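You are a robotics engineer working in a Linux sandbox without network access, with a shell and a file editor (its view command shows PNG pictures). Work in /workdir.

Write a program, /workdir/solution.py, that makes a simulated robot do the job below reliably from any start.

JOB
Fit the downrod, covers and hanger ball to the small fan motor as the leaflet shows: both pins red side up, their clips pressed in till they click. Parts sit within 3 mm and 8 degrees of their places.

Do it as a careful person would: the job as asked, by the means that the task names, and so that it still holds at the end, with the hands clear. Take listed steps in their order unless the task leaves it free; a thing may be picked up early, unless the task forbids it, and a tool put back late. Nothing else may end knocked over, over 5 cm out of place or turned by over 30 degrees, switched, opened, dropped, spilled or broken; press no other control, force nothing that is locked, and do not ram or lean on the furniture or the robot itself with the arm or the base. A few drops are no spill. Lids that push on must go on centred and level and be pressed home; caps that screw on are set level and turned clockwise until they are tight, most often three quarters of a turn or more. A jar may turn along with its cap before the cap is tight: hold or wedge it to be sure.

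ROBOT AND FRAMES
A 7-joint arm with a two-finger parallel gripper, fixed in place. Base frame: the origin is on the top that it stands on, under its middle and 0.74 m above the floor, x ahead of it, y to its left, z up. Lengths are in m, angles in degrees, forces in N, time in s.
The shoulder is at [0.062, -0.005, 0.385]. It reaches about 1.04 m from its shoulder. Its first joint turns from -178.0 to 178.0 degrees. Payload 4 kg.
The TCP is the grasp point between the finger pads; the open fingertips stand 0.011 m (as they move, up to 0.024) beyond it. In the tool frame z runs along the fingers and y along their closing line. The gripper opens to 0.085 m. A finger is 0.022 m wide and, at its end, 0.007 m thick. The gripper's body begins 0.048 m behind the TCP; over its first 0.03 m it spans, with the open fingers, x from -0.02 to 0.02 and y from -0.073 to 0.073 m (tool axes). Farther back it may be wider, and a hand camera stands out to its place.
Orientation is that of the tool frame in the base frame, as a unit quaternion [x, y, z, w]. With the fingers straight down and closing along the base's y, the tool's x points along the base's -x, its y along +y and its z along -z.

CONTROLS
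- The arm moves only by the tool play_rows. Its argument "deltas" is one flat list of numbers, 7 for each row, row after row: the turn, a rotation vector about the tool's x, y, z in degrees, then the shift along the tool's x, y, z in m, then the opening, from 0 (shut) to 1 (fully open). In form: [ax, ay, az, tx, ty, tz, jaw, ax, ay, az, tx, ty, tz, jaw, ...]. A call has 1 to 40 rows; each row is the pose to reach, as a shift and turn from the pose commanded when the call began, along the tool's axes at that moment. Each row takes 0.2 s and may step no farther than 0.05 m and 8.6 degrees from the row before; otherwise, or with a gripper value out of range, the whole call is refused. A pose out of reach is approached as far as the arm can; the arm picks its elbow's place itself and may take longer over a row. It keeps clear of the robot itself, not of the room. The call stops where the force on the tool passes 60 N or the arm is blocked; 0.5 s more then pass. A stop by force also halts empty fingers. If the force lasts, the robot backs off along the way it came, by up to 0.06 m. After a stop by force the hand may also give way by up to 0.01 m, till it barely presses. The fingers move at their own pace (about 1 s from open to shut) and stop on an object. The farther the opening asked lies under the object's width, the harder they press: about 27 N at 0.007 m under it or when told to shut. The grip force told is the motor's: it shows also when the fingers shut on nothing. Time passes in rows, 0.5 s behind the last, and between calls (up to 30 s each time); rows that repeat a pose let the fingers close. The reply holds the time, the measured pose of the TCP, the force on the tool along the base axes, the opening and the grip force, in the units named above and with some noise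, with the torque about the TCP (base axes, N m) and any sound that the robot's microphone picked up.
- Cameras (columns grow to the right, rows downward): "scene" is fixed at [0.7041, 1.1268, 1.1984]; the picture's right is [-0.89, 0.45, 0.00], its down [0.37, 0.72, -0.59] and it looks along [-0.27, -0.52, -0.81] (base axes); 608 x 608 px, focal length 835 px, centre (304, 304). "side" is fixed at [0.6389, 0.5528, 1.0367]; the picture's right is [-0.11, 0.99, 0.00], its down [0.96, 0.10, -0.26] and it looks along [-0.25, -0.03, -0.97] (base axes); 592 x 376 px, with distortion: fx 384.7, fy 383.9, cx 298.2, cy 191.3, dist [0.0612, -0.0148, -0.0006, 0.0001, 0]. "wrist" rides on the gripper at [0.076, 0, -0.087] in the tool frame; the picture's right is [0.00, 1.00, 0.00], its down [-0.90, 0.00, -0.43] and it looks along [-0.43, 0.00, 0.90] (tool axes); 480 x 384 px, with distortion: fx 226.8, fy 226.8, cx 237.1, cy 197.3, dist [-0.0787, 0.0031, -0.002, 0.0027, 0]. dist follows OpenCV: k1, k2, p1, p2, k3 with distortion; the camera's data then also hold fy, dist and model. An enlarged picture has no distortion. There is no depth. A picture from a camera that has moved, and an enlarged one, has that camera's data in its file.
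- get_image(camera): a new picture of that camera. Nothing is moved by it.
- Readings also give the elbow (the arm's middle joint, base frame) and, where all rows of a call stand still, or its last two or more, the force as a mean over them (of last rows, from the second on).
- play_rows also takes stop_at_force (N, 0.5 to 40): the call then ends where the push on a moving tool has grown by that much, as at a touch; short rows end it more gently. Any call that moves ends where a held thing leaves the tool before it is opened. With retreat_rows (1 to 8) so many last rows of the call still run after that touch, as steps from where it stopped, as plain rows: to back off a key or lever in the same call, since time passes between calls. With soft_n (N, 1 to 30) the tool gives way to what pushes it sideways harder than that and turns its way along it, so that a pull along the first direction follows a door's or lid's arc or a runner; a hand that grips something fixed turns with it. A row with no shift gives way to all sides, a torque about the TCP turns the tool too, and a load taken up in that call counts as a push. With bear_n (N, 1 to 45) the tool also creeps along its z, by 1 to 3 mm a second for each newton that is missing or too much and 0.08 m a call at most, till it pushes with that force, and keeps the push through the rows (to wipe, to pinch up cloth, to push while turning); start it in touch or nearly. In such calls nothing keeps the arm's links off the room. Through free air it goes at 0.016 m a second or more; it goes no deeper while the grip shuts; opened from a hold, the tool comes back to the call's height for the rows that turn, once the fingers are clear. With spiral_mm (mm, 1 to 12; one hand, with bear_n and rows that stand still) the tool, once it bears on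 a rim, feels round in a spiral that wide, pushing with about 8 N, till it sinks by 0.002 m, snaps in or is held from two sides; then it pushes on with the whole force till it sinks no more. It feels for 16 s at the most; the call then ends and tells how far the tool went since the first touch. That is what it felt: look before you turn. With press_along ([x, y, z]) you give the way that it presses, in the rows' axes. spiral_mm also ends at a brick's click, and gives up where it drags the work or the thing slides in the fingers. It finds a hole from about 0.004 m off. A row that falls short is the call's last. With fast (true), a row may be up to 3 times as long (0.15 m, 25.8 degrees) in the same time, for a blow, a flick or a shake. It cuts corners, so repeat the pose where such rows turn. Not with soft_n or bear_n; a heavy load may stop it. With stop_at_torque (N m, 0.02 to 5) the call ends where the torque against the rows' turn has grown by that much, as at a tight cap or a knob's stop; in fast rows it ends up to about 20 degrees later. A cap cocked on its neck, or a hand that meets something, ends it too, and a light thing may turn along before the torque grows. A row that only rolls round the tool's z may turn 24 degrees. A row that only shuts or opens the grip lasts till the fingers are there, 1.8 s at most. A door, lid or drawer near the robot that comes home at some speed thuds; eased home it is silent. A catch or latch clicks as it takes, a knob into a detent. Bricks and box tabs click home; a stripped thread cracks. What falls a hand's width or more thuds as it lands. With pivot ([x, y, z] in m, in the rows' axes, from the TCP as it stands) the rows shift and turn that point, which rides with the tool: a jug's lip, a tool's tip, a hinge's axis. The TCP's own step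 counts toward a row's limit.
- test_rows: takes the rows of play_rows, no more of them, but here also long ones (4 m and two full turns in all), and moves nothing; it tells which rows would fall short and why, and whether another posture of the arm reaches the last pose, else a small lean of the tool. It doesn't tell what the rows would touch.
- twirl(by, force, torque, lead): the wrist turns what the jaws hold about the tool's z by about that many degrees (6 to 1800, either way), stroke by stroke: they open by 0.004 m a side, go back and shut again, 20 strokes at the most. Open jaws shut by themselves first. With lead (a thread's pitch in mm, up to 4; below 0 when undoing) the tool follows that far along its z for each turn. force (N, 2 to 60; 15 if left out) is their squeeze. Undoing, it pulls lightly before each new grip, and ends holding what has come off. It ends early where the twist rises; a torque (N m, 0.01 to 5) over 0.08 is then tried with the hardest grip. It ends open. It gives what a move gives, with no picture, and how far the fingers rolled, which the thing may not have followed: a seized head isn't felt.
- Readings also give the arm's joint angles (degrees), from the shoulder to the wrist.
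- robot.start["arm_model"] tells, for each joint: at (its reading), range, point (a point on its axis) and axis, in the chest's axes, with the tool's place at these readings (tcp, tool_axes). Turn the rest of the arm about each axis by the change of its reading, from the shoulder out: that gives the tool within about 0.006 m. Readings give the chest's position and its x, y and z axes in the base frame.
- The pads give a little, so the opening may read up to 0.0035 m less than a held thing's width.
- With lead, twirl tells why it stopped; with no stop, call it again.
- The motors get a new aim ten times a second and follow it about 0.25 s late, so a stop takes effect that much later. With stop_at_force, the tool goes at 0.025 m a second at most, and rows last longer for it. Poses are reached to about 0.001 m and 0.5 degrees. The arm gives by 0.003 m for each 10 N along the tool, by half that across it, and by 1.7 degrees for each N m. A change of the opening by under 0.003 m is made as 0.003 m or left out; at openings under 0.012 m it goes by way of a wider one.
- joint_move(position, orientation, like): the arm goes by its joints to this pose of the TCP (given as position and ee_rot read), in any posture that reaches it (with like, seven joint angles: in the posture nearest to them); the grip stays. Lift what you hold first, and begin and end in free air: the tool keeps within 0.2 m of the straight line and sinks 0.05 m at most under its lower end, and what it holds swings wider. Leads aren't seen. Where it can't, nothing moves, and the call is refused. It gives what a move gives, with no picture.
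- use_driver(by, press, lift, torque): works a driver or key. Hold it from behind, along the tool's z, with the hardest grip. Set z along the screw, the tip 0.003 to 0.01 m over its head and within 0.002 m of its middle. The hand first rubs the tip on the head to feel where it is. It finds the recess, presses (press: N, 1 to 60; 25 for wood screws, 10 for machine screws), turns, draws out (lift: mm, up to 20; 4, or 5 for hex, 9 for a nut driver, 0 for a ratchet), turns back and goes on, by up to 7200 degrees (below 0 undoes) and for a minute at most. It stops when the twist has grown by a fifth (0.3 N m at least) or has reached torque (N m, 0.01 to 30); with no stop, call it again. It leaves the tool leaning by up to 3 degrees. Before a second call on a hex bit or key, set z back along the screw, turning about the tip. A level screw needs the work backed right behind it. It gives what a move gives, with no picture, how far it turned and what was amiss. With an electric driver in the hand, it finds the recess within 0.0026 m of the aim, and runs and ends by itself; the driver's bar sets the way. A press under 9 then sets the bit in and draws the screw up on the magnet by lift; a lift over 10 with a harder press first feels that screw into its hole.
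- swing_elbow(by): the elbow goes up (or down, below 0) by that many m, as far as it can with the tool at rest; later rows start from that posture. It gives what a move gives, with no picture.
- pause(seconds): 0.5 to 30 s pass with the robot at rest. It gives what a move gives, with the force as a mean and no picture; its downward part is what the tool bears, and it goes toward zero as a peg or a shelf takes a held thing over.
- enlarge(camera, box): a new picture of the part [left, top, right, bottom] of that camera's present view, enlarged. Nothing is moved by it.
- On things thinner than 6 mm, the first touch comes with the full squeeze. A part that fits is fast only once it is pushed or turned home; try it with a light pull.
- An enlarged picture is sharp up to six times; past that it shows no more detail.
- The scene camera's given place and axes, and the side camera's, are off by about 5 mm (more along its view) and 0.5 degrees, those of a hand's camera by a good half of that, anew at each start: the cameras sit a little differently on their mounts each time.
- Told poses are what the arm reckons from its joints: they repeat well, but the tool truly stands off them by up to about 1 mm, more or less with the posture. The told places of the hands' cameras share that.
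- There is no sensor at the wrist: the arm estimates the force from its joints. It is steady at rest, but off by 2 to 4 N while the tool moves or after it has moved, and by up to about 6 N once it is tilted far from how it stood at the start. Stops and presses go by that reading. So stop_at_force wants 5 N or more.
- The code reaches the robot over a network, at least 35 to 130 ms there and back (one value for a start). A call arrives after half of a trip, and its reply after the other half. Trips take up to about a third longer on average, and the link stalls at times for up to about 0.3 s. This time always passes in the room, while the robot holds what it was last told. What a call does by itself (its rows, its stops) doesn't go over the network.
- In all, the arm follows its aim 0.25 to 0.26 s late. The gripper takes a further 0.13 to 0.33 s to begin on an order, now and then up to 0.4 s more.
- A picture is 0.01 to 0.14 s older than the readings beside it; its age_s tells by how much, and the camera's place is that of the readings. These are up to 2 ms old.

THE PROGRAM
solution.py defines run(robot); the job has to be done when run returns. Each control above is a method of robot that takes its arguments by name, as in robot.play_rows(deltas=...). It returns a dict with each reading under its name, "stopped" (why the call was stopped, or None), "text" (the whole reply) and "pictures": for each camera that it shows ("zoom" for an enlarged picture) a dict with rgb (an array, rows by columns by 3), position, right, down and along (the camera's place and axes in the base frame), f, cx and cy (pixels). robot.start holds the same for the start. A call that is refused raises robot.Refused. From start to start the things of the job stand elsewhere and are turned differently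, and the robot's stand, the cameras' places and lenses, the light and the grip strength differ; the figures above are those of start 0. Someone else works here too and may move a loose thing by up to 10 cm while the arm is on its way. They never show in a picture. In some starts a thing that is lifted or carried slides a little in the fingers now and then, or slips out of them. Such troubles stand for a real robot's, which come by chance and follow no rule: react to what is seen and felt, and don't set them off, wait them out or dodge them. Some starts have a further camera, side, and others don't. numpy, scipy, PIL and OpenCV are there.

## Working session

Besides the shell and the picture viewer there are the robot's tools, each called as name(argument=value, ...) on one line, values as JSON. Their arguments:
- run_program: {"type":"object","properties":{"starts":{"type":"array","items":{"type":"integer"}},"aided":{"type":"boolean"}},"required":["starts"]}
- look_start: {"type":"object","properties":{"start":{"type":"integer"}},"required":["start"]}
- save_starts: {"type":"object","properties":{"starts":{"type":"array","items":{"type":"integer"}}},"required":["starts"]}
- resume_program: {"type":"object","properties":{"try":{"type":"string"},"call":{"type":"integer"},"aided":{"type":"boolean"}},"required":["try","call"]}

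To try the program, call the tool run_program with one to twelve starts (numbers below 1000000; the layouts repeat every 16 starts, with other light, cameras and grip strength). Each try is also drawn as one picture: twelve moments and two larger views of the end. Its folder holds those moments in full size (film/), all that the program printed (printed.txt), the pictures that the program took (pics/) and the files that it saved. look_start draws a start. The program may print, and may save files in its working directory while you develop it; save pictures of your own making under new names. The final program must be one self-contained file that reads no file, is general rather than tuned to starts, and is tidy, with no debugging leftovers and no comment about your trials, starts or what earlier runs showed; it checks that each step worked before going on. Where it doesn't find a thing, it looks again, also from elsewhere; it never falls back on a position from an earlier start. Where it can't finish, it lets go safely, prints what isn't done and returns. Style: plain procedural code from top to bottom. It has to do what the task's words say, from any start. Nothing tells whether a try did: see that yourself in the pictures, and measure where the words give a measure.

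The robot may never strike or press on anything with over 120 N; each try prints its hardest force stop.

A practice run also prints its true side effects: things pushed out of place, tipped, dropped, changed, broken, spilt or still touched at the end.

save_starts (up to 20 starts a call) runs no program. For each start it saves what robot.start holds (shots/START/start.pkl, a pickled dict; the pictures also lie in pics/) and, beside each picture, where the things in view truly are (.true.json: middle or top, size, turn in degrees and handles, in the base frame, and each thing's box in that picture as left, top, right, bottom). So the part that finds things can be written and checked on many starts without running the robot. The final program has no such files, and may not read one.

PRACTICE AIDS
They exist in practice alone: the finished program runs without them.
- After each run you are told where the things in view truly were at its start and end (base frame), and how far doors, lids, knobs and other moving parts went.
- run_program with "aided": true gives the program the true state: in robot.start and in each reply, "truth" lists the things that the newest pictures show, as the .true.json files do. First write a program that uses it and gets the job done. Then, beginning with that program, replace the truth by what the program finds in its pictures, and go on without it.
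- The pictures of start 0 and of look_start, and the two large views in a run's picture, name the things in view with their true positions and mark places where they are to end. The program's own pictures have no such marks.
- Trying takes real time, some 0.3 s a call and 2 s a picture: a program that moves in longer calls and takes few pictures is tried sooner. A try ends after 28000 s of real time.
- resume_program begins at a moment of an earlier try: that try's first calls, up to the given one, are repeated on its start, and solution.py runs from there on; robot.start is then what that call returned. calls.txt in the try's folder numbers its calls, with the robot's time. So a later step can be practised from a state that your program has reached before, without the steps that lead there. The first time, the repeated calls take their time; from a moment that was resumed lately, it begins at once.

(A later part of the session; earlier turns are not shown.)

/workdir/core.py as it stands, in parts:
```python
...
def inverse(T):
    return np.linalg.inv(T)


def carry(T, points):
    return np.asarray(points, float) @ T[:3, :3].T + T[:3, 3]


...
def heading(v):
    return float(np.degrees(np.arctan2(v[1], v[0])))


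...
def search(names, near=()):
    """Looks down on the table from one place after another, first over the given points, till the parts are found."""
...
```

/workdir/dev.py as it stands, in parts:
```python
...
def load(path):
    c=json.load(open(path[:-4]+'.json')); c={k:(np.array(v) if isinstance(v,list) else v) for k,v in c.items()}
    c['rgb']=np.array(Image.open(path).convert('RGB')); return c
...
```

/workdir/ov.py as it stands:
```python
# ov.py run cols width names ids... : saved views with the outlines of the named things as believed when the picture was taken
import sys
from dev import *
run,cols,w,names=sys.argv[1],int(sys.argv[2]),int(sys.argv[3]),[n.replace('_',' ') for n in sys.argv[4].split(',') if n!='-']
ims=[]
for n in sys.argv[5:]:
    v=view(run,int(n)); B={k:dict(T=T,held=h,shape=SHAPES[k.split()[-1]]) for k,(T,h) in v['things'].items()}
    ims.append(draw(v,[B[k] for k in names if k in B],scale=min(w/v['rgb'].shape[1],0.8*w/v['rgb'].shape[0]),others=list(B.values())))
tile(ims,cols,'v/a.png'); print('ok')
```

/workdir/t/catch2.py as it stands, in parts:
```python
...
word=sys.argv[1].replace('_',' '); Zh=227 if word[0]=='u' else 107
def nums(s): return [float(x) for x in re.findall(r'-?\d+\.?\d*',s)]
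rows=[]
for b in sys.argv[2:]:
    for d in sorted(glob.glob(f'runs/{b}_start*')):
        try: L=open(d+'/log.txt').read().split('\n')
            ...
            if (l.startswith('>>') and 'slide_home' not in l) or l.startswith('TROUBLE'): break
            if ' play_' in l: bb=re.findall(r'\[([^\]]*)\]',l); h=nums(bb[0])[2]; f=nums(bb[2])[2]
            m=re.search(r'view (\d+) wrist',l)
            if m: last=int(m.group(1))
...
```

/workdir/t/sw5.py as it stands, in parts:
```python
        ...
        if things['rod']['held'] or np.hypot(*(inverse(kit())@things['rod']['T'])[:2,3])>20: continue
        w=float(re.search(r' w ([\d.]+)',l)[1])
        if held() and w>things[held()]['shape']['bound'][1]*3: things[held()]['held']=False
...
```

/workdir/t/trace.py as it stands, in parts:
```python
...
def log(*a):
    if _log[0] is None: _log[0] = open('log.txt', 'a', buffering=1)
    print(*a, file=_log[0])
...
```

```bash
cd /workdir; cat src/c_vision.py
```

```text
# ---------------------------------------------------------------- fitting outlines to pictures

def doubt(body, spread, axes=np.eye(4)):
    """Takes the body's pose as known but for this spread along and about the axes, which are given in its own frame."""
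    R, p = axes[:3, :3], axes[:3, 3]
    motions = np.block([[R, np.radians(np.cross(p, R.T)).T], [np.zeros((3, 3)), R]]) * spread
    body.update(prior=body["T"].copy(), trust=inverse(motions @ motions.T))
    if body["shape"] and body["shape"].get("plain"):
        body["trust"][5, 5] += 100   # nothing shows how it is turned about its axis
    return body


def estimate(T, spread, shape=None, held=False):
    """A pose that fitting may improve. That of a held thing is given in the tool frame."""
    return doubt(dict(T=T.copy(), shape=shape, held=held), spread)


def rely_on(body, slack):
    """Takes the last fit as what is known of the pose from now on, with some slack."""
    body.update(prior=body["T"].copy(), trust=inverse(body["scatter"] + np.diag(np.square(slack))))


def camera_pose(picture):
    T = shift(1000 * np.asarray(picture["position"]))
    axes = np.column_stack([picture["right"], picture["down"], picture["along"]])
    T[:3, :3] = Rotation.from_matrix(axes).as_matrix()
    return T


def make_view(picture, camera):
    """An undistorted picture with all that is needed to project into it."""
    f, cx, cy = picture["f"], picture["cx"] - 0.5, picture["cy"] - 0.5
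    rgb = np.ascontiguousarray(picture["rgb"], np.uint8)
    if picture.get("dist") is not None:
        lens = np.array([[f, 0, cx], [0, picture.get("fy", f), cy], [0, 0, 1]])
        rgb = cv2.undistort(rgb, lens, np.asarray(picture["dist"], float), None,
                            np.array([[f, 0, cx], [0, f, cy], [0, 0, 1]]))
    soft = cv2.GaussianBlur(np.sqrt(rgb.astype(np.float32) + 8), (0, 0), 0.8)
    gx, gy = (cv2.Scharr(soft, -1, i, 1 - i) / 32 for i in (1, 0))
    told, drift = camera_pose(picture), rig["drift"].copy()
    drift[:3, 3] *= 1.5 / max(np.linalg.norm(drift[:3, 3]), 1.5)   # the arm's reckoning is never farther off
    return dict(camera=camera, rgb=rgb, gx=gx, gy=gy, f=f, centre=np.array([cx, cy]), told=told,
                grain=max(0.03, 2.5 * float(np.percentile(np.linalg.norm(gx, axis=2), 40))),
                lens=rig["lens"][camera], drift=estimate(drift, [0.7] * 3 + [0.1] * 3), links=links(rig["joints"], 14),
                tool=told @ inverse(rig["mount"]) if camera == "wrist" else rig["tool"].copy(), width=rig["width"])


def true_tool(view):
    """Where the tool stood; the drift is what the arm's own reckoning is off by."""
    return view["tool"] @ view["drift"]["T"]


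def eye_pose(view):
    return (true_tool(view) @ rig["mount"] if view["camera"] == "wrist" else view["told"]) @ view["lens"]["T"]


def project(view, points):
    local = carry(inverse(eye_pose(view)), points)
    return view["f"] * local[..., :2] / np.maximum(local[..., 2:], 1.0) + view["centre"]


def on_plane(view, pixels, height):
    """Where the rays through these pixels meet a level plane."""
    eye = eye_pose(view)
    flat = (np.asarray(pixels, float) - view["centre"]) / view["f"]
    rays = flat @ eye[:3, :2].T + eye[:3, 2]
    return eye[:3, 3] + rays * (height - eye[2, 3]) / np.minimum(rays[..., 2:], -1e-3)


def in_picture(view, pixels, border=2):
    rows, columns = view["rgb"].shape[:2]
    return np.all((pixels >= border) & (pixels <= np.array([columns, rows]) - 1 - border), axis=-1)


def sample(image, pixels):
    """Bilinear samples at a two-dimensional array of pixels."""
    return cv2.remap(image, pixels.astype(np.float32), None, cv2.INTER_LINEAR)


def placed(body, view):
    return true_tool(view) @ body["T"] if body["held"] else body["T"]


def hidden(points, eye, shape, T):
    """Which points a shape standing at T hides from the eye."""
    back = inverse(T)
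    points = carry(back, points)
    sight = carry(back, eye) - points
    rays = unit(sight)
    middle, radius = shape["bound"]
    nearest = np.sum((middle - points) * rays, axis=1)
    half = np.sqrt(np.maximum(radius ** 2 + nearest ** 2 - np.sum((middle - points) ** 2, axis=1), 0))
    first, last = np.maximum(nearest - half, 0.5), np.minimum(nearest + half, np.linalg.norm(sight, axis=1) - 25)
    meets = np.flatnonzero((half > 0) & (last > first))
    steps = first[meets, None] + (last - first)[meets, None] * np.linspace(0, 1, 70) ** 1.3
    covered = np.zeros(len(points), bool)
    covered[meets] = shape["solid"](points[meets, None] + steps[..., None] * rays[meets, None]).any(axis=1)
    return covered


def in_sight(view, points, bodies):
    """The indices of the points that lie in the picture and that neither the robot nor these bodies hide."""
    eye = eye_pose(view)[:3, 3]
    seen = np.flatnonzero(in_picture(view, project(view, points)))
    if view["camera"] == "scene":
        off_ray = np.cross(unit(points[seen] - eye)[:, None], view["links"] - eye)
        nearer = np.linalg.norm(view["links"] - eye, axis=1) < np.linalg.norm(points[seen] - eye, axis=1)[:, None]
        seen = seen[~np.any(nearer & (np.linalg.norm(off_ray, axis=2) < 50), axis=1)]
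        seen = seen[~hidden(points[seen], eye, STAND, np.eye(4))]
    hand = hand_shape(view["width"] if view["width"] > 3 else -2)   # nothing is made out through a mere slit
    for shape, pose in [(b["shape"], placed(b, view)) for b in bodies] + [(hand, true_tool(view))]:
        seen = seen[~hidden(points[seen], eye, shape, pose)]
    return seen


def outline(view, body, others=()):
    """Points and tangents, in the body's frame, of the edges that the view should show."""
    T = placed(body, view)
    points, tangents = edges_from(body["shape"], carry(inverse(T), eye_pose(view)[:3, 3]))
    seen = in_sight(view, carry(T, points), [body] + [other for other in others if other is not body])
    return points[seen], tangents[seen]


def pixels_and_normals(view, body, points, tangents):
    T = placed(body, view)
    pixels = project(view, carry(T, points))
    along = unit(project(view, carry(T, points + 0.1 * tangents)) - pixels)
    return pixels, along[:, ::-1] * [1, -1]


def pixels_per_mm(view, body):
    return view["f"] / np.linalg.norm(carry(placed(body, view), body["shape"]["bound"][0]) - eye_pose(view)[:3, 3])


def sides(view, body):
    """How many pixels beside the outline its edges lie: a wire has two."""
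    half = WIRE / 2 * pixels_per_mm(view, body)
    return (-half, half) if "wire" in body["shape"] else (0.0,)


def edge_strength(view, pixels, normals, offsets):
    """Contrast across the outline, at these offsets along each normal, in units of the picture's grain."""
    total = 0
    for aside in (-1.2, 0, 1.2):
        spots = (pixels + aside * normals[:, ::-1] * [-1, 1])[:, None] + offsets[:, None] * normals[:, None]
        total = total + sample(view["gx"], spots) * normals[:, :1, None] + sample(view["gy"], spots) * normals[:, 1:, None]
    return np.linalg.norm(total, axis=2) / (3 * view["grain"])


def nearest_edges(view, body, pixels, normals, reach):
    """For each outline point the offset of the likeliest edge within reach, and how clear it is (0 to 1)."""
    offsets, halves = np.arange(-np.ceil(reach) - 1, np.ceil(reach) + 2), sides(view, body)
    strength = np.prod([edge_strength(view, pixels, normals, offsets + h) for h in halves], axis=0) ** (1 / len(halves))
    before, here, after = strength[:, :-2], strength[:, 1:-1], strength[:, 2:]
    clear = np.where((here >= before) & (here > after), here ** 2 / (here ** 2 + 2.5), 0)
    best = np.argmax(clear * here ** 0.3 * np.exp(-(offsets[1:-1] / reach) ** 2), axis=1)
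    a, b, c, clear = (v[np.arange(len(best)), best] for v in (before, here, after, clear))
    return offsets[1:-1][best] + np.clip((c - a) / np.maximum(4 * b - 2 * a - 2 * c, 1e-6), -0.5, 0.5), clear


def support(view, body, others=(), reach=1.6):
    """The share of the body's outline in sight that lies on edges of the picture, and the share that is in sight."""
    points, tangents = outline(view, body, others)
    if len(points) < 12:
        return 0.0, 0.0
    offsets, clear = nearest_edges(view, body, *pixels_and_normals(view, body, points, tangents), reach)
    return float(np.mean(clear * (np.abs(offsets) <= reach))), min(1.0, len(points) / len(body["shape"]["lines"]))


def edge_maps(view):
    """For twelve directions, how clearly an edge crosses each near every pixel."""
    if "maps" not in view:
        xx, xy, yy = (np.sum(view[a] * view[b], axis=2) for a, b in (("gx", "gx"), ("gx", "gy"), ("gy", "gy")))
        energy = xx + yy
        sharp = energy / (energy + 0.6 * cv2.dilate(energy, np.ones((3, 3))) + 5 * view["grain"] ** 2) / (energy + 1e-9)
        view["maps"] = []
        for a in np.arange(12) * np.pi / 12:
            c, s = float(np.cos(a)), float(np.sin(a))
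            along = c * c * xx + 2 * c * s * xy + s * s * yy
            response = 1.6 * sharp * along * (along / (energy + 1e-9)) ** 4
            view["maps"].append(cv2.GaussianBlur(cv2.dilate(response, np.ones((2, 2))), (0, 0), 1.0))
    return view["maps"]


def colour_maps(view):
    """How well every pixel matches each of the parts' colours."""
    if "colours" not in view:
        r, g, b = np.moveaxis(cv2.GaussianBlur(view["rgb"].astype(np.float32) + 4, (0, 0), 0.8), -1, 0)

        def between(value, none, full):
            return np.clip((value - none) / (full - none), 0, 1)

        grey = between(g / b, 1.48, 1.34) * between(r / g, 0.8, 0.9) * between(r / g, 1.25, 1.15)
        black = between(g, 150, 105) * between(g - r, 12, 6) * between(r - b, 40, 25)
        view["colours"] = dict(grey=grey, other=1 - grey, white=grey * between(g, 60, 110), black=black,
                               red=between(r / g, 1.25, 1.7) * between((g - b) / np.maximum(r - b, 1), 0.46, 0.34),
                               brass=between(g / b, 1.6, 2.1) * between(r / g, 0.95, 1.05))
    return view["colours"]


def patches(part, T, eye):
    """The colours and points by which a part standing at T is known from the eye."""
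    sight = unit(carry(inverse(T), eye))
    return [(colour, carry(T, points)) for colour, points, facing in PAINT[part] if facing is None or sight @ facing > 0.3]


def slide(maps, pixels, reach):
    """The mean of each map at its pixel, for every shift of the pixels by up to reach."""
    side = 2 * reach + 1
    total = np.zeros((side, side), np.float32)
    for image, (u, v) in zip(maps, (np.floor(pixels + 1).astype(int) - reach).tolist()):
        window = image[max(v, 0):max(v + side, 0), max(u, 0):max(u + side, 0)]
        if window.size:
            total[max(-v, 0):max(-v, 0) + window.shape[0], max(-u, 0):max(-u, 0) + window.shape[1]] += window
    return total / max(len(pixels), 1)


def shift_scores(view, body, pixels, normals, reach):
    """How well an outline lies on the edges when shifted by each step up to reach pixels."""
    maps = [edge_maps(view)[k] for k in np.round(np.arctan2(normals[:, 1], normals[:, 0]) / np.pi * 12).astype(int) % 12]
    return np.mean([slide(maps, pixels + half * normals, reach) for half in sides(view, body)], axis=0)


def best_shift(view, body, pixels, normals, reach):
    reach = int(np.ceil(reach))
    score = shift_scores(view, body, pixels, normals, reach)
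    steps = np.arange(-reach, reach + 1) / reach
    row, column = np.unravel_index(np.argmax(score * (1 - 0.1 * (steps ** 2 + steps[:, None] ** 2))), score.shape)
    return np.array([column - reach, row - reach], float)


def solve(matches, unknowns, tolerance):
    """Moves the unknown poses so that the matched outline points fall on their edges."""
    where = {id(u): slice(6 * i, 6 * i + 6) for i, u in enumerate(unknowns)}
    for _ in range(3):
        errors = [inverse(u["prior"]) @ u["T"] for u in unknowns]
        H = block_diag(*[u["trust"] for u in unknowns])
        g = H @ np.concatenate([np.r_[E[:3, 3], turn_vector(E)] for E in errors])
        for view, body, points, normals, targets, clear in matches:
            T = inverse(eye_pose(view)) @ placed(body, view)
            local = carry(T, points)
            flat = local[:, :2] / local[:, 2:]
            miss = np.sum((view["f"] * flat + view["centre"] - targets) * normals, axis=1)
            pull = view["f"] / local[:, 2:] * np.c_[normals, -np.sum(flat * normals, axis=1)]
            J = np.zeros((len(points), len(g)))
            to_tool = inverse(true_tool(view)) @ eye_pose(view)
            drifts = int(body["held"]) - int(view["camera"] == "wrist")
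            for u, way, at in ((body, pull @ T[:3, :3], points), (view["lens"], -pull, local),
                               (view["drift"], drifts * pull @ to_tool[:3, :3].T, carry(to_tool, local))):
                if id(u) in where:
                    J[:, where[id(u)]] = np.c_[way, np.radians(np.cross(at, way))]
            noise = 0.3 ** 2 + (0.1 * pixels_per_mm(view, body)) ** 2
            weight = clear / (1 + (miss / tolerance) ** 2) ** 2 * 16 / (len(points) + 40) / noise
            H += J.T @ (J * weight[:, None])
            g += J.T @ (miss * weight)
        scatter = inverse(H)
        step = -scatter @ g
        for u in unknowns:
            part = where[id(u)]
            u.update(T=u["T"] @ shift(step[part][:3]) @ turn(step[part][3:]), scatter=scatter[part, part])


def fit(pairs, unknowns, search=0.0, others=(), reaches=(9, 6, 4, 2.5, 2)):
    """Fits the unknowns to pairs of a view and a body, after a coarse search over so many mm.

    Returns each pair's support and share in sight."""
    for step, reach in enumerate(([None] if search else []) + list(reaches)):
        if step % 2 == 0 or search and step == 1:
            outlines = [(view, body, *outline(view, body, others)) for view, body in pairs]
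        matches = []
        for view, body, points, tangents in outlines:
            if len(points) >= 12:
                pixels, normals = pixels_and_normals(view, body, points, tangents)
                if reach is None:
                    jump, clear = best_shift(view, body, pixels, normals, search * pixels_per_mm(view, body)), 0.5
                else:
                    offsets, clear = nearest_edges(view, body, pixels, normals, reach)
                    jump = offsets[:, None] * normals
                matches.append((view, body, points, normals, pixels + jump, clear))
        solve(matches, unknowns, 0.7 * (reach or 1e3))
    return np.array([support(view, body, others) for view, body in pairs])
```

```bash
cd /workdir; grep -n "view [0-9]* wrist\|play_" runs/033_start247/log.txt | grep -A40 "#556" | cut -c1-60 | grep -v "scene" | head -24 | awk '{printf "%s ", $0; if (NR%2==0) print ""}' | sed 's/  */ /g'; rm -f v/a.png; python3 ov.py 033_start247 2 700 ball 247 255 259 258 && echo done
```

```text
1184: #556 play_ {'stop_at_force': 7.0} t 895.1 [ 71.2 1.6 1187: view 245 wrist 
1193: view 247 wrist 1200: #562 play_ {'stop_at_force': 15} t 900.8 [ 76.3 1.7 
1201: #563 play_ t 901.5 [ 76.4 1.6 253.2] [ 1.1 -0.3 1 1202: #564 play_ {'stop_at_force': 7.5} t 903.5 [ 66.6 1. 
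1205: view 249 wrist 1211: view 251 wrist 
1218: #570 play_ {'stop_at_force': 15} t 909.0 [ 70.7 1.6 1219: #571 play_ t 909.9 [ 71.1 1.1 251.1] [ 1.1 -0.3 1 
1220: #572 play_ {'stop_at_force': 8.0} t 911.9 [ 65.2 1.9 1223: view 253 wrist 
1229: view 255 wrist 1236: #578 play_ {'stop_at_force': 15} t 917.7 [ 66.5 0.9 
1237: #579 play_ t 918.6 [ 66.5 2.2 252.1] [ 1.1 -0.3 1 1238: #580 play_ {'stop_at_force': 8.5} t 920.0 [ 64.7 3. 
1241: view 257 wrist 1247: view 259 wrist 
1254: #586 play_ {'stop_at_force': 15} t 925.6 [ 65.9 2. 1255: #587 play_ t 926.6 [ 65.7 0.4 252.3] [ 1.1 -0.4 1 
1256: #588 play_ {'stop_at_force': 9.0} t 928.0 [ 64.2 0.9 1259: view 261 wrist 
1265: view 263 wrist 1272: #594 play_ {'stop_at_force': 9.0} t 934.0 [ 58. 0.8 
ok
done
```

View /workdir/v/a.png

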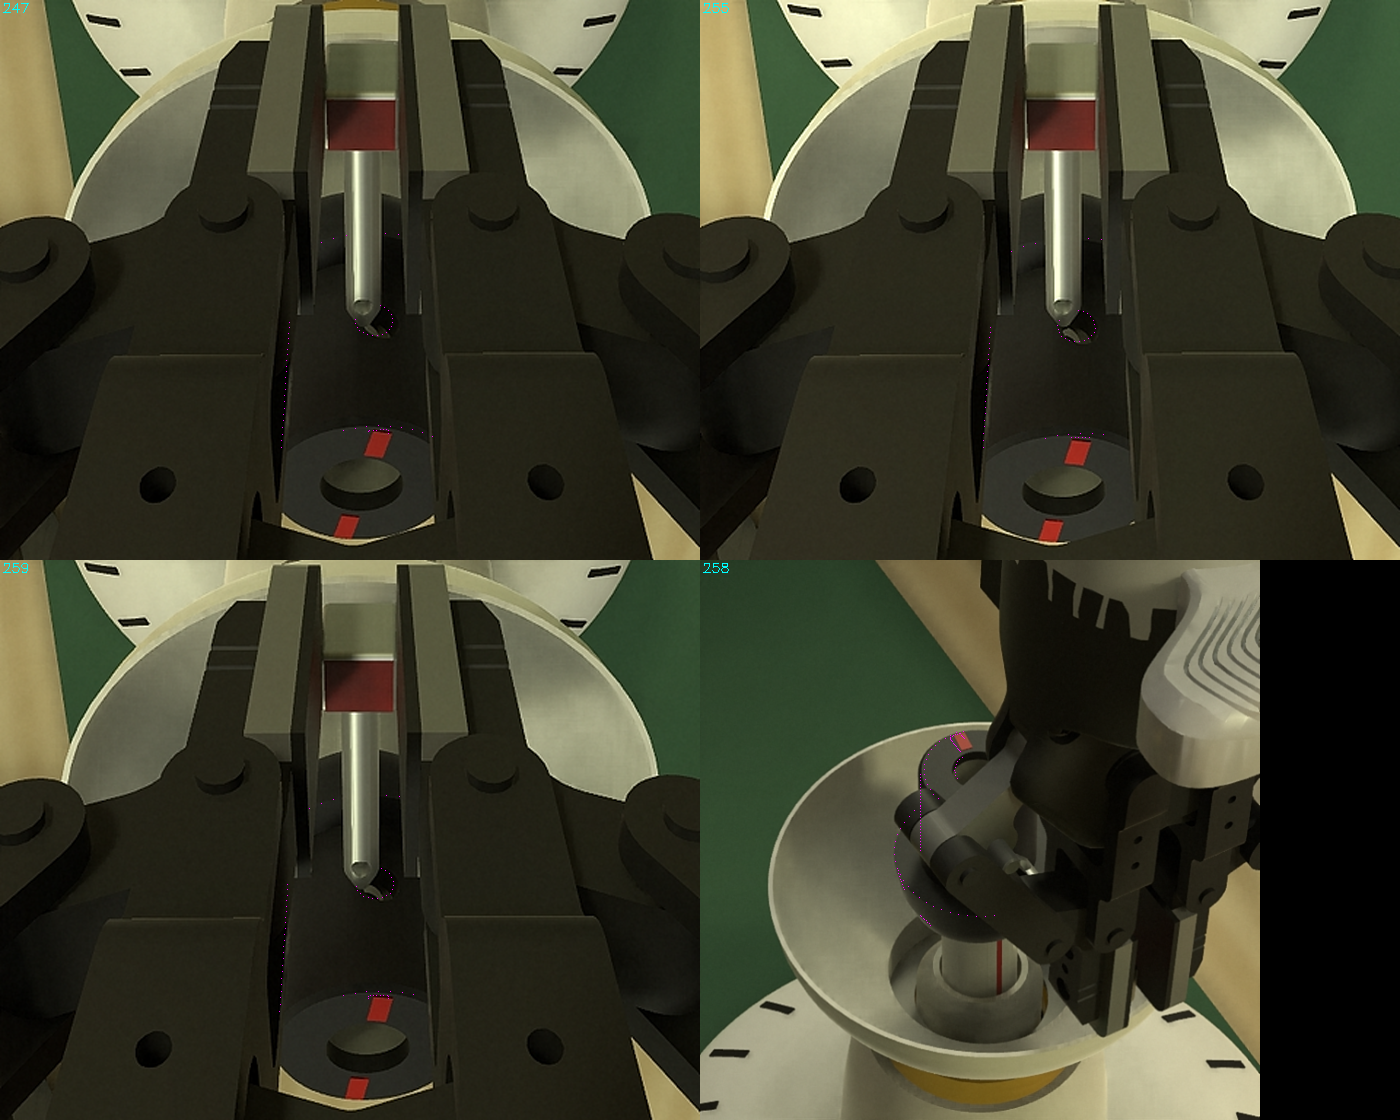

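```bash
cd /workdir; python3 -m t.tpin 033_start247 ball 229 235 237 241 243 245 247 251 255 259 263 279 281 283 285 289 295; ./sl.sh 033_start247 ">> slide_home upper pin" 24; cat src/f_kit.py | sed -n 1,93p | grep -n "def " ; grep -n "def observe" -A32 src/g_find.py
```

```text
229 wrist [([0.2, 0.1, 219.9], -14.0, 0)]
235 wrist [([0.2, 0.1, 219.9], -14.0, 0)]
237 wrist [([0.2, 0.1, 219.9], -14.0, 0)]
241 wrist [([0.2, 0.1, 219.9], -14.0, 0)]
243 wrist [([0.2, 0.1, 219.9], -14.0, 0)]
245 wrist [([-0.8, 0.1, 219.9], -13.0, 1)]
247 wrist [([-0.8, 0.1, 219.9], -13.0, 1)]
251 wrist [([-5.8, -0.9, 219.9], -11.0, 2)]
255 wrist [([-6.8, 0.1, 219.9], -10.0, 3)]
259 wrist [([-6.8, -0.9, 219.9], -9.0, 3)]
263 wrist [([-7.8, -1.9, 219.9], -8.0, 3)]
279 wrist [([-6.8, -1.9, 219.9], -7.0, 2)]
281 wrist [([-6.8, -1.9, 219.9], -7.0, 2)]
283 scene [([-6.8, -1.9, 219.9], -7.0, 2)]
285 scene [([-6.8, -1.9, 219.9], -7.0, 2)]
289 wrist [([-6.8, -1.9, 219.9], -7.0, 2)]
295 wrist [([-7.8, -1.9, 219.9], -8.0, 3)]
>> slide_home upper pin
 #556  {7.0} t 895.1 [71.2 1.6 251.7] [1.1 -0.3 178.9] F [2.4 -0.9 -1.1] w 12.1 
 v245 ok ['ball'] [] 0.68 [[0.68, 0.23], [0.65, 0.47]]  ball  [-1.3 -1.2 195] [0.1 0.5 0.6] misfit [0.3 3 1.2]
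 v247 ok ['upper pin', 'ball', 'rod'] [] 0.81 [[0.84, 1.0], [0.57, 0.1]]  upper pin  [55.4 1.2 224.7] [0.6 0.2 0] misfit [40.5 3.1 0.5]
 ball  [-1.1 -1.4 195.2] [-0.1 0.1 0.3] misfit [0.4 2.9 1.2]
 #562  {15} t 900.8 [76.3 1.7 251.6] [1.1 -0.3 178.9] F [-0.7 -1.2 -0.3] w 12.1 
 #563  t 901.5 [76.4 1.6 253.2] [1.1 -0.3 178.9] F [1.2 -0.5 -1.3] w 12.1 
 #564  {7.5} t 903.5 [66.6 1 253.2] [1.1 -0.4 178.8] F [3.9 -0.2 -0.6] w 12.1 
 v249 ok ['ball'] [] 0.63 [[0.68, 0.29], [0.62, 0.47]]  ball  [-5.5 -1.5 195.2] [-0.1 0.1 0.3] misfit [0.4 3.9 1.2]
 v251 ok ['upper pin', 'ball', 'rod'] [] 0.81 [[0.86, 1.0], [0.53, 0.1]]  upper pin  [51 1 226.3] [0.5 0.1 -0.1] misfit [41.2 1.8 0.6]
 ball  [-5.9 -1.1 195.3] [-0.3 -0.4 0.7] misfit [0.6 2.5 1.6]
 #570  {15} t 909.0 [70.7 1.6 252.8] [1.1 -0.3 178.9] F [1.2 -1 -0.6] w 12.1 
 #571  t 909.9 [71.1 1.1 251.1] [1.1 -0.3 178.9] F [0.1 -1.6 -1.5] w 12.1 
 #572  {8.0} t 911.9 [65.2 1.9 252.1] [1.3 -0.9 178.9] F [7.7 -0.4 -0.7] w 12.1 
 v253 ok ['ball'] [] 0.72 [[0.77, 0.22], [0.68, 0.43]] 3:def kit_from_colour(views):
27:def place_kit(T):
32:def outward(point):
37:def over(x, y):
44:def find_kit():
64:def calibrate():
86:def calibrate_scene_camera():
68:def observe(views, free, fixed=()):
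69-    """Refits the free things to the views, and the arm's drift by the fixed ones.
70-
71-    Returns the agreement of the first of the free things; if that one is not seen, nothing is changed."""
72-    bodies = [things[name] for name in (*free, *fixed)]
73-    quality, fitted = best_fit(views, bodies, bodies[:len(free)], bystanders(), (0, 4, 12))
74-    if quality > SEEN:
75-        for unknown, T in fitted:
76-            unknown["T"] = T
77-        rig["drift"] = views[0]["drift"]["T"]
78-    return quality
79-
80-
81-def match(view, part, body, points, tangents, reach):
82-    """Slides an outline and the part's colours over the picture by up to reach mm. Returns the best score and its shift."""
83-    steps = int(reach * pixels_per_mm(view, body))
84-    scores = shift_scores(view, body, *pixels_and_normals(view, body, points, tangents), steps)
85-    colours = patches(part, placed(body, view), eye_pose(view)[:3, 3])
86-    for colour, probes in colours:
87-        weight = 0.35 if colour == "other" else 0.6
88-        scores *= 1 - weight + weight * slide([colour_maps(view)[colour]] * len(probes), project(view, probes), steps)
89-    _, score, _, jump = cv2.minMaxLoc(scores)
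90-    telling = part != "pin" or any(colour == "red" for colour, _ in colours)
91-    return score * (1.0 if telling else 0.75), np.subtract(jump, steps)
92-
93-
94-def tint(views, part, body, others):
95-    """How well the colours at a part's place match its own, in the views that show them."""
96-    matches = {}
97-    for view in views:
98-        for colour, probes in patches(part, placed(body, view), eye_pose(view)[:3, 3]):
99-            probes = probes[in_sight(view, probes, others)]
100-            if len(probes):
```

```bash
cd /workdir; ./sl.sh 033_start247 "PLAN ball" 75 | grep -v "^ rod\|^ #.*joint"; python3 -m t.tpin 033_start247 ball $(grep -A125 "PLAN ball" runs/033_start247/log.txt | grep -o "view [0-9]* wrist" | cut -d' ' -f2); sed -n 1,67p src/g_find.py
```

```text
PLAN ball cpu 11 ('[2.6 -0.7 53.5] [165 -12 180]', 'w 32 cost 12', 'direct short 0 roll 0')
>> pick ball
 #457  t 730.0 [3 60.6 264.5] [0.6 -0.2 164.6] F [2.3 -0 -1] w 49.9 
 #458  t 732.1 [3.2 60.5 309.5] [0.6 -0.3 164.6] F [0.8 -0.5 -0.7] w 49.9 
 #460  t 738.5 [273.8 56.5 108.1] [-45.1 -11.9 -179.7] F [-0.2 -0.1 -1] w 49.9 
 v195 ok ['ball'] [] 0.89 [[0.89, 1.0], [0.89, 1.0]]  ball  [274.9 54.9 9.7] [-30 0.1 0.2] 
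 #464  {8} t 742.7 [274 56.5 78.8] [-45.2 -11.8 -179.7] F [0.8 1.1 -0] w 49.9 
 v197 ok ['ball'] [] 0.91 [[0.93, 1.0], [0.89, 0.62]]  ball  [274.9 55.2 9.8] [-29.9 0.1 0.2] 
 #468  {8} t 747.2 [274.6 56.8 63.2] [-44.8 -11.9 180] F [1.1 -0 1.1] w 49.9 
 #469  t 749.0 [274.6 56.9 63.2] [-44.8 -11.9 180] F [1.1 0.1 1.2] w 31.9 
>> lift ball
 #470  {20} t 750.8 [274.2 56.7 77.5] [-44.8 -11.9 180] F [0.7 0.1 -2.4] w 31.9 
 #471  t 752.7 [274.7 57.3 108.5] [-44.8 -11.9 180] F [1.5 -1.1 -0.6] w 31.9 
 v199 ok ['ball'] [] 0.86 [[0.9, 1.0], [0.82, 0.45]]  ball  [275.2 56 54.3] [-29.8 0.3 0.2] 
>> bring_in ball
 #475  t 758.8 [274.3 56.7 339.2] [-44.7 -11.8 179.9] F [0.9 0.1 -0.7] w 31.7 
 #477  t 764.5 [-45 10.6 319.6] [-14.1 -11.9 -179.8] F [1.1 -1.2 0.8] w 31.2 
 v201 ok ['rod'] [] 0.95 [[0.96, 0.91], [0.94, 0.59]]  v203 ok ['ball', 'rod'] [] 0.76 [[0.78, 1.0], [0.74, 1.0]]  ball  [-44.9 9.8 266.2] [3 -1.3 -0.1] 
 v205LIKELIEST ball of 36 q 0.75 colour 0.70 [-0 0 -0.3] [0.3 -0.1 -0.1] cpu 4
SLID? ball False
 #485  {8} t 774.7 [2.3 -0.6 320.2] [-15.6 -10.6 179.5] F [0.6 -0.9 -1.6] w 31.2 
 v207 ok ['ball', 'rod'] [] 0.71 [[0.71, 1.0], [0.71, 1.0]]  ball  [0.3 -1.2 265.9] [1.4 0 -0.4] misfit [71.2 1 0.6]
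 #489  {8} t 779.0 [3 -0.2 308.6] [-16.2 -10.6 -180] F [1.1 -1.6 -0.4] w 31.2 
 v209 ok ['ball', 'rod'] [] 0.70 [[0.69, 1.0], [0.71, 1.0]]  ball  [1.3 -0.5 254.5] [0.9 -0.2 0] misfit [59.8 0.3 0.2]
 v211LIKELIEST ball of 36 q 0.72 colour 0.70 [-0 -0 0.3] [0 0.2 -0] cpu 4
SLID? ball False
 #495  {8} t 786.9 [3.2 -0.5 304] [-16.2 -10.6 -180] F [0.8 -1.5 -0.2] w 31.2 
 v213 ok ['ball', 'rod'] [] 0.71 [[0.69, 1.0], [0.73, 1.0]]  ball  [1.6 -0.6 250.1] [0.9 -0.1 0] misfit [55.5 0.8 0.2]
 #499  {8} t 790.8 [2.2 -0.1 299.5] [-16.1 -10.3 -179.9] F [1.1 -1 -1.3] w 31.2 
>> slide_home ball
 #500  {7.0} t 798.3 [2 0 248.2] [-16.1 -10.3 -179.9] F [1.9 -0.9 1.8] w 31.2 
 v215 ok ['ball', 'rod'] [] 0.70 [[0.68, 1.0], [0.71, 1.0]]  ball  [-0.2 0 194.4] [0.6 0.5 0.2] misfit [-0.2 2.1 0.7]
 v217LIKELIEST ball of 36 q 0.73 colour 0.70 [-0.1 0.1 0.2] [0.4 0.2 0.1] cpu 4
SLID? ball False
>> let_go ball
 #506  t 807.3 [2 0 248.2] [-16.1 -10.3 -179.9] F [1.9 -1 1.3] w 50.4 
 #507  t 809.7 [2.2 0.2 298.7] [-16.1 -10.3 180] F [2.1 -0.3 -1.2] w 50.4 
 v219 ok ['ball', 'rod'] [] 0.76 [[0.77, 1.0], [0.75, 1.0]]  ball  [0.2 0.1 194.5] [1 0.3 0.2] misfit [-0.1 1.8 0.4]
DONE ball [-0.1 1.8 0.4] [0.2 0.1 194.5] [1 0.3 0.2]
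==== checkpoint ball call 510
PLAN upper pin cpu 6 ('[11.5 0 24.7] [0 0 180]', 'w 12 cost 0', 'direct short 0 roll 0')
>> pick upper pin
 #511  t 818.6 [2.2 0.2 298.5] [-16.1 -10.3 -179.9] F [1.8 -0.2 -1.3] w 24.4 
 #512  t 820.9 [2.2 0.3 340.6] [-16.1 -10.3 180] F [1.2 -0.6 -2.4] w 24.4 
 #514  t 830.2 [196.2 -107.8 89.3] [-122.2 -6.1 -178.8] F [0.7 0.7 -0.7] w 24.4 
 v221 ok ['upper pin'] [] 0.91 [[0.93, 1.0], [0.89, 0.67]]  upper pin  [200.2 -100.6 17.1] [-122.2 -6.1 1.3] 
 #518  {8} t 835.1 [195.5 -108.2 57.3] [-122.2 -6.1 -178.5] F [1.5 -1 -0.5] w 24.4 
195 wrist [([275.3, 54.9, 34.9], -30.0, 0)]
197 wrist [([275.3, 54.9, 34.9], -30.0, 0)]
199 wrist [([275.3, 54.9, 79.9], -30.0, 0)]
201 wrist [([-45.7, 10.2, 290.9], -11.0, 2)]
203 wrist [([-45.7, 10.2, 290.9], -11.0, 2)]
205 wrist [([-45.7, 10.2, 290.9], -11.0, 2)]
207 wrist [([1.3, -0.9, 291.9], -13.0, 1)]
209 wrist [([2.3, 0.1, 280.9], -13.0, 0)]
211 wrist [([2.3, 0.1, 280.9], -13.0, 0)]
213 wrist [([2.3, -0.9, 275.9], -13.0, 0)]
215 wrist [([1.2, 0.1, 219.9], -13.0, 0)]
217 wrist [([1.2, 0.1, 219.9], -13.0, 0)]
219 wrist [([0.2, 0.1, 219.9], -14.0, 0)]
# ---------------------------------------------------------------- measuring parts

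SEEN = 0.55   # the agreement from which a part counts as seen


def tool_now():
    return rig["tool"] @ rig["drift"]


def pose_of(name):
    return tool_now() @ things[name]["T"] if things[name]["held"] else things[name]["T"]


def middle_of(name):
    return carry(pose_of(name), things[name]["shape"]["bound"][0])


def bystanders(but=None):
    """What may stand between a camera and a part."""
    return [thing for name, thing in things.items() if name != but and not thing.get("lost")]


def share_in_sight(view, name):
    return len(outline(view, things[name], bystanders())[0]) / len(things[name]["shape"]["lines"])


def both_cameras(point, size):
    wrist, scene = close_up("wrist", point, size), close_up("scene", point, size)
    scene["drift"] = wrist["drift"]
    return [wrist, scene]


def frame_size(shape):
    return 2.3 * shape["bound"][1] + 20


def doubt_resting(body, spread):
    """Doubts a pose along and about the base's axes through the middle of the part."""
    return doubt(body, spread, inverse(body["T"]) @ shift(carry(body["T"], body["shape"]["bound"][0])))


def agreement(found):
    """The share of an outline that lies on edges, over several views, each counted by how much of it it shows.

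    A view that agrees counts for more than one that doesn't, since something unknown may stand in that one's way."""
    weights = np.minimum(found[:, 1], 0.3) * (0.3 + found[:, 0])
    return float(found[:, 0] @ weights / max(weights.sum(), 0.15))


def best_fit(views, bodies, free, others, searches, enough=0.75):
    """Fits the free bodies, the drift and the scene camera to pairs of views, searching wider while a body sits badly.

    Changes nothing; returns the first body's agreement, and each unknown with its fitted pose."""
    unknowns = [*free, views[1]["lens"], *(view["drift"] for view in views[::2])]
    start, best = [u["T"] for u in unknowns], None
    for search in searches:
        found = fit([(view, body) for body in bodies for view in views], unknowns, search, others)
        quality = [agreement(rows) for rows in found.reshape(len(bodies), len(views), 2)]
        if best is None or sum(quality) > sum(best[0]) + 0.03:
            best = quality, [(u, u["T"]) for u in unknowns]
        for u, T in zip(unknowns, start):
            u["T"] = T
        if min(best[0]) > enough:
            break
    return best[0][0], best[1]
```

```bash
cd /workdir; cat > t/spin.py <<'EOF'
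# grip azimuth against width and true end yaw: t.spin WORD BATCH...
import sys,glob,re,pickle,numpy as np
from dev import *
word=sys.argv[1]
def nums(s): return [float(x) for x in re.findall(r'-?\d+\.?\d*',s)]
out=[]
for b in sys.argv[2:]:
    for d in sorted(glob.glob(f'runs/{b}_start*')):
        try: L=open(d+'/log.txt').read().split('\n')
        except: continue
        I=[k for k,l in enumerate(L) if l.startswith('DONE '+word)]
        if not I: continue
        j=I[0]; i=max(k for k in range(j) if L[k].startswith('>> pick '+word)); p=max(k for k in range(i) if L[k].startswith('PLAN '+word))
        ang=nums(re.findall(r'\[([^\]]*)\]',L[p])[1]); W=[float(m.group(1)) for l in L[i:j] if (m:=re.search(r' w ([\d.]+)',l))]
        w=[x for x in W if x<(33 if word=='ball' else 22.5)]
        v=[int(m.group(1)) for l in L[i:j] if (m:=re.search(r'view (\d+) wrist',l))][-1]
        q=[l for l in L[i:j] if l.startswith('OBSERVE')][-1]; q=re.search(r'\] ([\d.]+) \[\[',q).group(1)
        try:
            dd=pickle.load(open(f'{d}/view{v:03d}.pkl','rb')); K=dd['things']['board'][0]
            y=[round((t['yaw']-heading(K[:3,0])+90)%180-90) for t in dd['truth'] or [] if word in t['name'] and np.linalg.norm(carry(inverse(K),1000*np.array(t['centre']))[:2])<20]
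        except Exception as e: y='?'
        out.append((round(ang[0])%30,d[5:].replace('_start',' '),ang,w[0],w[-1],y,round(nums(re.findall(r'\[([^\]]*)\]',L[j])[2])[0]),q))
for o in sorted(out): print(*o)
EOF
python3 -m t.spin ball 017 019 026 027 030 031 032 033 | sed 's/, / /g; s/\.0//g' | awk '{printf "%-62s%s", $0, (NR%2? "":"\n")}'; echo; sed -n 1,110p src/e_plan.py
```

```text
0 017 129 [0 0 180] 30.9 30.9 [] 0 0.94                       0 017 132 [-30 0 180] 30.9 30.9 [] -2 0.94                    
0 017 133 [180 0 180] 30.7 30.7 [] 1 0.93                     0 017 134 [0 0 180] 30.8 30.8 [] 0 0.96                       
0 017 140 [0 0 180] 30.8 30.8 [] 1 0.92                       0 019 158 [150 0 180] 30.8 30.8 [] 1 0.92                     
0 019 165 [0 0 180] 30.7 30.7 [] 0 0.94                       0 019 172 [60 -12 180] 31.3 31.3 [] 1 0.91                    
0 026 188 [180 0 180] 30.7 30.7 [0] 0 0.91                    0 026 190 [180 0 180] 30.7 30.7 [-1] -1 0.91                  
0 026 191 [0 -12 180] 30.9 30.9 [0] 0 0.95                    0 026 195 [180 0 180] 30.7 30.7 [0] 0 0.95                    
0 026 197 [150 0 180] 30.7 30.7 [1] 1 0.93                    0 026 198 [-30 0 180] 30.7 30.7 [0] 0 0.95                    
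0 027 203 [0 -12 180] 30.8 30.8 [1] 1 0.96                    0 027 204 [-120 -12 -180] 31.3 31.3 [-1] -1 0.92              
0 027 206 [150 0 180] 30.8 30.8 [1] 1 0.90                    0 027 207 [0 -12 180] 30.7 30.7 [1] 1 0.88                    
0 027 210 [180 0 180] 30.7 30.7 [-2] -2 0.91                  0 027 211 [180 0 180] 30.8 30.8 [2] 2 0.94                    
0 030 191 [0 -12 180] 30.9 30.9 [1] 1 0.95                    0 030 199 [180 -12 180] 30.8 30.8 [1] 1 0.95                  
0 030 215 [0 -12 180] 30.7 30.7 [1] 1 0.93                    0 030 220 [0 0 180] 30.8 30.8 [-2] -2 0.94                    
0 030 222 [0 0 180] 30.8 30.8 [1] 2 0.92                      0 030 225 [-30 0 180] 30.7 30.7 [2] 2 0.95                    
0 030 227 [0 0 180] 30.7 30.7 [-1] -1 0.95                    0 031 175 [0 -12 180] 30.8 30.8 [2] 2 0.93                    
0 031 220 [0 0 180] 30.8 30.8 [-2] -2 0.94                    0 031 225 [150 0 180] 30.7 30.7 [1] 1 0.93                    
0 032 229 [-30 0 180] 30.8 30.8 [1] 1 0.93                    0 032 230 [0 0 180] 30.8 30.8 [-2] -2 0.96                    
0 032 231 [0 -12 180] 30.8 30.8 [1] 1 0.96                    0 033 236 [90 0 180] 32.1 32.1 [-1] -1 0.89                   
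0 033 239 [0 -12 180] 30.8 30.8 [1] 1 0.96                    0 033 242 [0 0 180] 30.8 30.8 [-1] -1 0.95                    
0 033 245 [0 0 180] 30.8 30.8 [1] 2 0.96                      0 033 246 [180 0 180] 30.7 30.7 [2] 2 0.96                    
15 017 130 [165 0 180] 32 31.6 [] -1 0.92                     15 017 131 [-15 0 180] 31.9 31.9 [] 0 0.95                    
15 017 135 [165 -12 180] 31.9 31.9 [] 0 0.95                  15 017 136 [-15 -12 180] 32 32 [] -1 0.94                     
15 017 137 [-15 0 180] 32 31.5 [] 0 0.94                      15 017 143 [-15 -12 180] 31.9 31.9 [] 1 0.93                  
15 019 154 [-165 -12 180] 32 32 [] -1 0.93                    15 019 155 [165 -12 180] 31.9 31.9 [] 0 0.95                  
15 019 157 [-15 0 180] 32 32 [] 0 0.95                        15 019 160 [-165 -12 180] 31.9 31.9 [] 0 0.92                 
15 019 162 [-15 0 180] 32 32 [] 0 0.95                        15 019 164 [165 -12 180] 32 32 [] 0 0.92                      
15 019 167 [-15 -12 180] 32 32 [] -1 0.94                     15 019 169 [165 -12 180] 31.9 31.9 [] 0 0.91                  
15 026 189 [165 -12 180] 32 32 [0] 0 0.89                     15 026 192 [-165 -12 180] 32 32 [0] 0 0.90                    
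15 026 193 [-15 0 180] 31.9 31.9 [-1] -1 0.92                 15 026 194 [165 0 180] 31.9 31.9 [1] 1 0.95                   
15 026 196 [-15 -12 180] 31.9 31.9 [0] 0 0.93                 15 027 202 [-165 -12 180] 32.1 32.1 [1] 1 0.93                
15 027 205 [165 -12 180] 32 32 [-2] -2 0.91                   15 027 208 [-165 -12 180] 32 32 [2] 2 0.92                    
15 030 175 [165 -12 180] 32 31.6 [1] 1 0.94                   15 030 212 [165 -12 180] 32 32 [1] 1 0.94                     
15 030 218 [-165 -12 180] 31.9 31.9 [1] 1 0.93                15 030 224 [15 -12 180] 32 32 [-1] -1 0.93                    
15 030 226 [-15 0 180] 31.8 31.8 [0] 0 0.92                   15 031 212 [-15 -12 180] 32 32 [1] 1 0.94                     
15 031 218 [15 -12 180] 31.9 31.9 [1] 1 0.93                  15 031 224 [15 -12 180] 32 32 [-1] -1 0.94                    
15 031 226 [-15 0 180] 31.8 31.8 [1] 1 0.92                   15 031 227 [-15 0 180] 32 32 [-1] -1 0.96                     
15 032 228 [165 -12 180] 31.9 31.9 [1] 1 0.93                 15 032 232 [165 -12 180] 31.9 31.9 [2] 2 0.97                 
15 032 233 [-15 -12 180] 32 32 [1] 1 0.95                     15 032 234 [-165 -12 180] 31.9 31.9 [-1] -1 0.89              
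15 032 235 [-15 -12 180] 31.9 31.9 [-1] -1 0.92               15 033 237 [-15 -12 180] 32 32 [1] 1 0.93                     
15 033 240 [15 -12 180] 32.1 32.1 [1] 1 0.94                  15 033 241 [-15 0 180] 32 32 [-1] -1 0.94                     
15 033 243 [165 0 180] 32 32 [-2] -2 0.93                     15 033 244 [-15 -12 180] 32 32 [1] 1 0.94                     
15 033 247 [165 -12 180] 31.9 31.2 [-14] 1 0.76               
# ---------------------------------------------------------------- choosing grips

# How a part may rest on a level top, as turns about its y: first as it is needed, then ever farther from that.
TILTS = dict(rod=(0, 90), pin=(-6.6, 90), clip=(0, 90, -90), cover=(0, 96.5), ring=(0,), canopy=(0, 51, 180), ball=(0, 103, 180))


def kind(name):
    return name.split()[-1]


def grounded(part, T):
    """The part turned as T turns it, with its middle over the origin and its lowest point level with that."""
    middle = carry(T, SHAPES[part]["bound"][0])
    return shift(-middle[0], -middle[1], -carry(T, SHAPES[part]["skin"])[:, 2].min()) @ T


def rests(part):
    return [grounded(part, turn(Y, tilt)) for tilt in TILTS[part]]


def grip(rotation, point, across, depth, width, opening, cost=0.0, makeshift=False):
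    """A way to hold a part: the point, in the part's frame, lies so far across the pads and so deep between them.

    A makeshift grip only serves to bring the part to a better place."""
    pinch = np.array([across, 0, fingertip(width) - depth])
    return dict(T=shift(point) @ rotation @ shift(-pinch), pinch=pinch, width=width, opening=opening, cost=cost,
                makeshift=makeshift, tight=False)


def present_grip(name):
    """The grip in which the held part is seen to be."""
    return dict(things[name]["way"], T=inverse(things[name]["T"]), slack=1.0)


def head_grip(roll, side, lean, depth, skew=0, outward=0.0):
    """By two sides of a pin's head, the pads ending flush with it or so much farther out."""
    flush = 11 - (5 - depth * np.sin(np.radians(lean))) / np.cos(np.radians(lean))
    return grip(turn(X, roll) @ hand_turn(90 - 90 * side + skew, side * lean), (5.5 + outward, 0, 0), -side * flush * (lean >= 0),
                depth, (14 if roll % 180 else 12) + abs(skew) / 11, 24 + abs(skew) / 8,
                abs(lean) / 4 - 4 * depth + 5 * abs(skew) + 10 * outward, skew != 0)


def pin_grips():
    """By two sides of the head; by the head's ends, over the shank; or by the shank."""
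    ways = []
    for roll, side in product((0, 90, 180, 270), (1, -1)):
        for lean, depth, skew in product((-45, -35, -25, -12, 0, 10, 18, 25, 35, 50), (3, 1.5, 0, -1.5), (0, -25, 25)):
            ways.append(head_grip(roll, side, lean, depth, skew))
        for lean, across in product((0, 15, 25, 35, 45, 55, 65), (-9, -6, -1, 1, 6, 9)):
            ways.append(grip(turn(X, roll + (90 - lean if roll % 180 else lean)) @ hand_turn(90 * side), (5.5, 0, 0), across,
                             -4.3 if lean == 45 else -3.7, 11, 22, 20 + abs(lean - 40) / 2 + abs(across), True))
        for lean, low in product((-35, -45, -55), (-2.5, -1.5)):
            ways.append(grip(turn(X, roll) @ hand_turn(90 - 90 * side, side * lean), carry(turn(X, roll), (-21, 0, low)),
                             -11 * side, 0, 6, 20, 60 + low))
    for roll, side, lean, along, depth in product(range(0, 360, 15), (1, -1), (-40, -20, 0, 20, 40), (-14, -22, -32), (3, 1.2)):
        ways.append(grip(turn(X, roll) @ hand_turn(90 - 90 * side, side * lean), (along, 0, 0), 8 * side * np.sign(lean),
                         depth, 6, 16, 130 + abs(lean) / 2 - along - 5 * depth, True))
    return ways


def rolling_grips():
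    """By the outer end of the head of a pin in its hole, which leaves room to roll the hand with it.

    Such a pin can't pop out, so the pads need not be square to the head."""
    ways = []
    for aslant, lean, roll, side in product((0, 15, -15, 30, -30), (18, 25, 10, 35), (0, 90, 180, 270), (1, -1)):
        way = head_grip(roll, side, lean, 2.5, outward=3.5)
        ways.append(dict(way, T=turn(X, aslant) @ way["T"], width=way["width"] + abs(aslant) / 12, opening=21 + abs(aslant) / 10,
                         cost=way["cost"] + 3 * abs(aslant)))
    return ways


def clip_grips():
    """By the faces of the loop, with a corner of the pads, from the side to which it bulges."""
    ways = []
    for side, lean, y, z in product((1, -1), (0, 12, 25, 32, 40), (-6, -2, 1, 2.5, 3.5, 4.5, 5.5), (27, 29, 31, 32.5, 34)):
        way = grip(hand_turn(90 * side, side * lean), (0, y, z), -11 * side, 0, WIRE, 13)
        across, _, along = carry(inverse(way["T"]), SHAPES["clip"]["lines"][:, :3]).T
        ways.append(dict(way, cost=40 - np.sum((np.abs(across) < 11) & (along < fingertip(WIRE)))))
    return ways


def loop_pinches():
    """Ways to come down round the outer part of a clip's loop, for which there is room even beside the rod."""
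    return [grip(hand_turn(90 * side, side * lean), (0, y, 33), -11 * side, 0, 7, 7.5, 10 * y + lean / 3)
            for y, lean, side in product((4.5, 5.5, 6.5), (12, 25, 32, 40), (1, -1))]


def fingertip_presses(slant, gap):
    """Ways to set the fingertips, so far apart, on a clip's loop, whose top lies at this slant from the pin's axis."""
    top = CLIP_PIVOT + np.linalg.norm(CLIP_TOP - CLIP_PIVOT) * Z
    ways = [grip(hand_turn(90 + 90 * side, side * lean), top, -across * side, 0, gap, gap, 3 * lean + across + 6 * (side < 0))
            for lean, across, side in product((0, 4, 7, 10), (0, 4, 7), (1, -1))]
    return [dict(way, T=turned_about(way["T"], CLIP_PIVOT, turn(X, slant))) for way in ways]


@cache
def grips(part):
    """The ways to hold a part, the best first. Tight ones, for want of room, open less and go nearer to things."""
    around, steep, across = range(0, 360, 15), (-55, -45, -35, 35, 45), (-115, -90, -65, 65, 90, 115)
    if part == "rod":
        ways = [grip(hand_turn(a, lean), (0, 0, 136), 0, 12, 21.3, 40, abs(lean) + abs(wrapped(a, 180)) / 3)
                for a in around for lean in (0, -12, -24)]
        ways += [grip(hand_turn(a, lean), (0, 0, 128), 0, 1.5, 21.3, 36, 90) for a in range(0, 360, 5) for lean in steep]
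        ways += [grip(hand_turn(a, lean), (0, 0, 76), 0, 3, 21.3, 36, 150, True) for a in range(0, 360, 10) for lean in across]
    elif part == "ball":
        ways = [grip(hand_turn(a, lean), (0, 0, 41), 0, 11, 32, 50, abs(lean)) for a in around for lean in (0, -12, -24)]
        ways += [grip(hand_turn(a, lean), (0, 0, 39), 0, 6, 32, 50, 40 + abs(lean)) for a in around for lean in steep]
        ways += [grip(hand_turn(a, lean), (0, 0, 17), 0, 4, 45.5, 64, 200, True) for a in around for lean in (-135, -145, 135, 145)]
        ways += [grip(hand_turn(a, lean), (0, 0, 33), 0, 5, 32, 50, 150, True) for a in around for lean in across]
```

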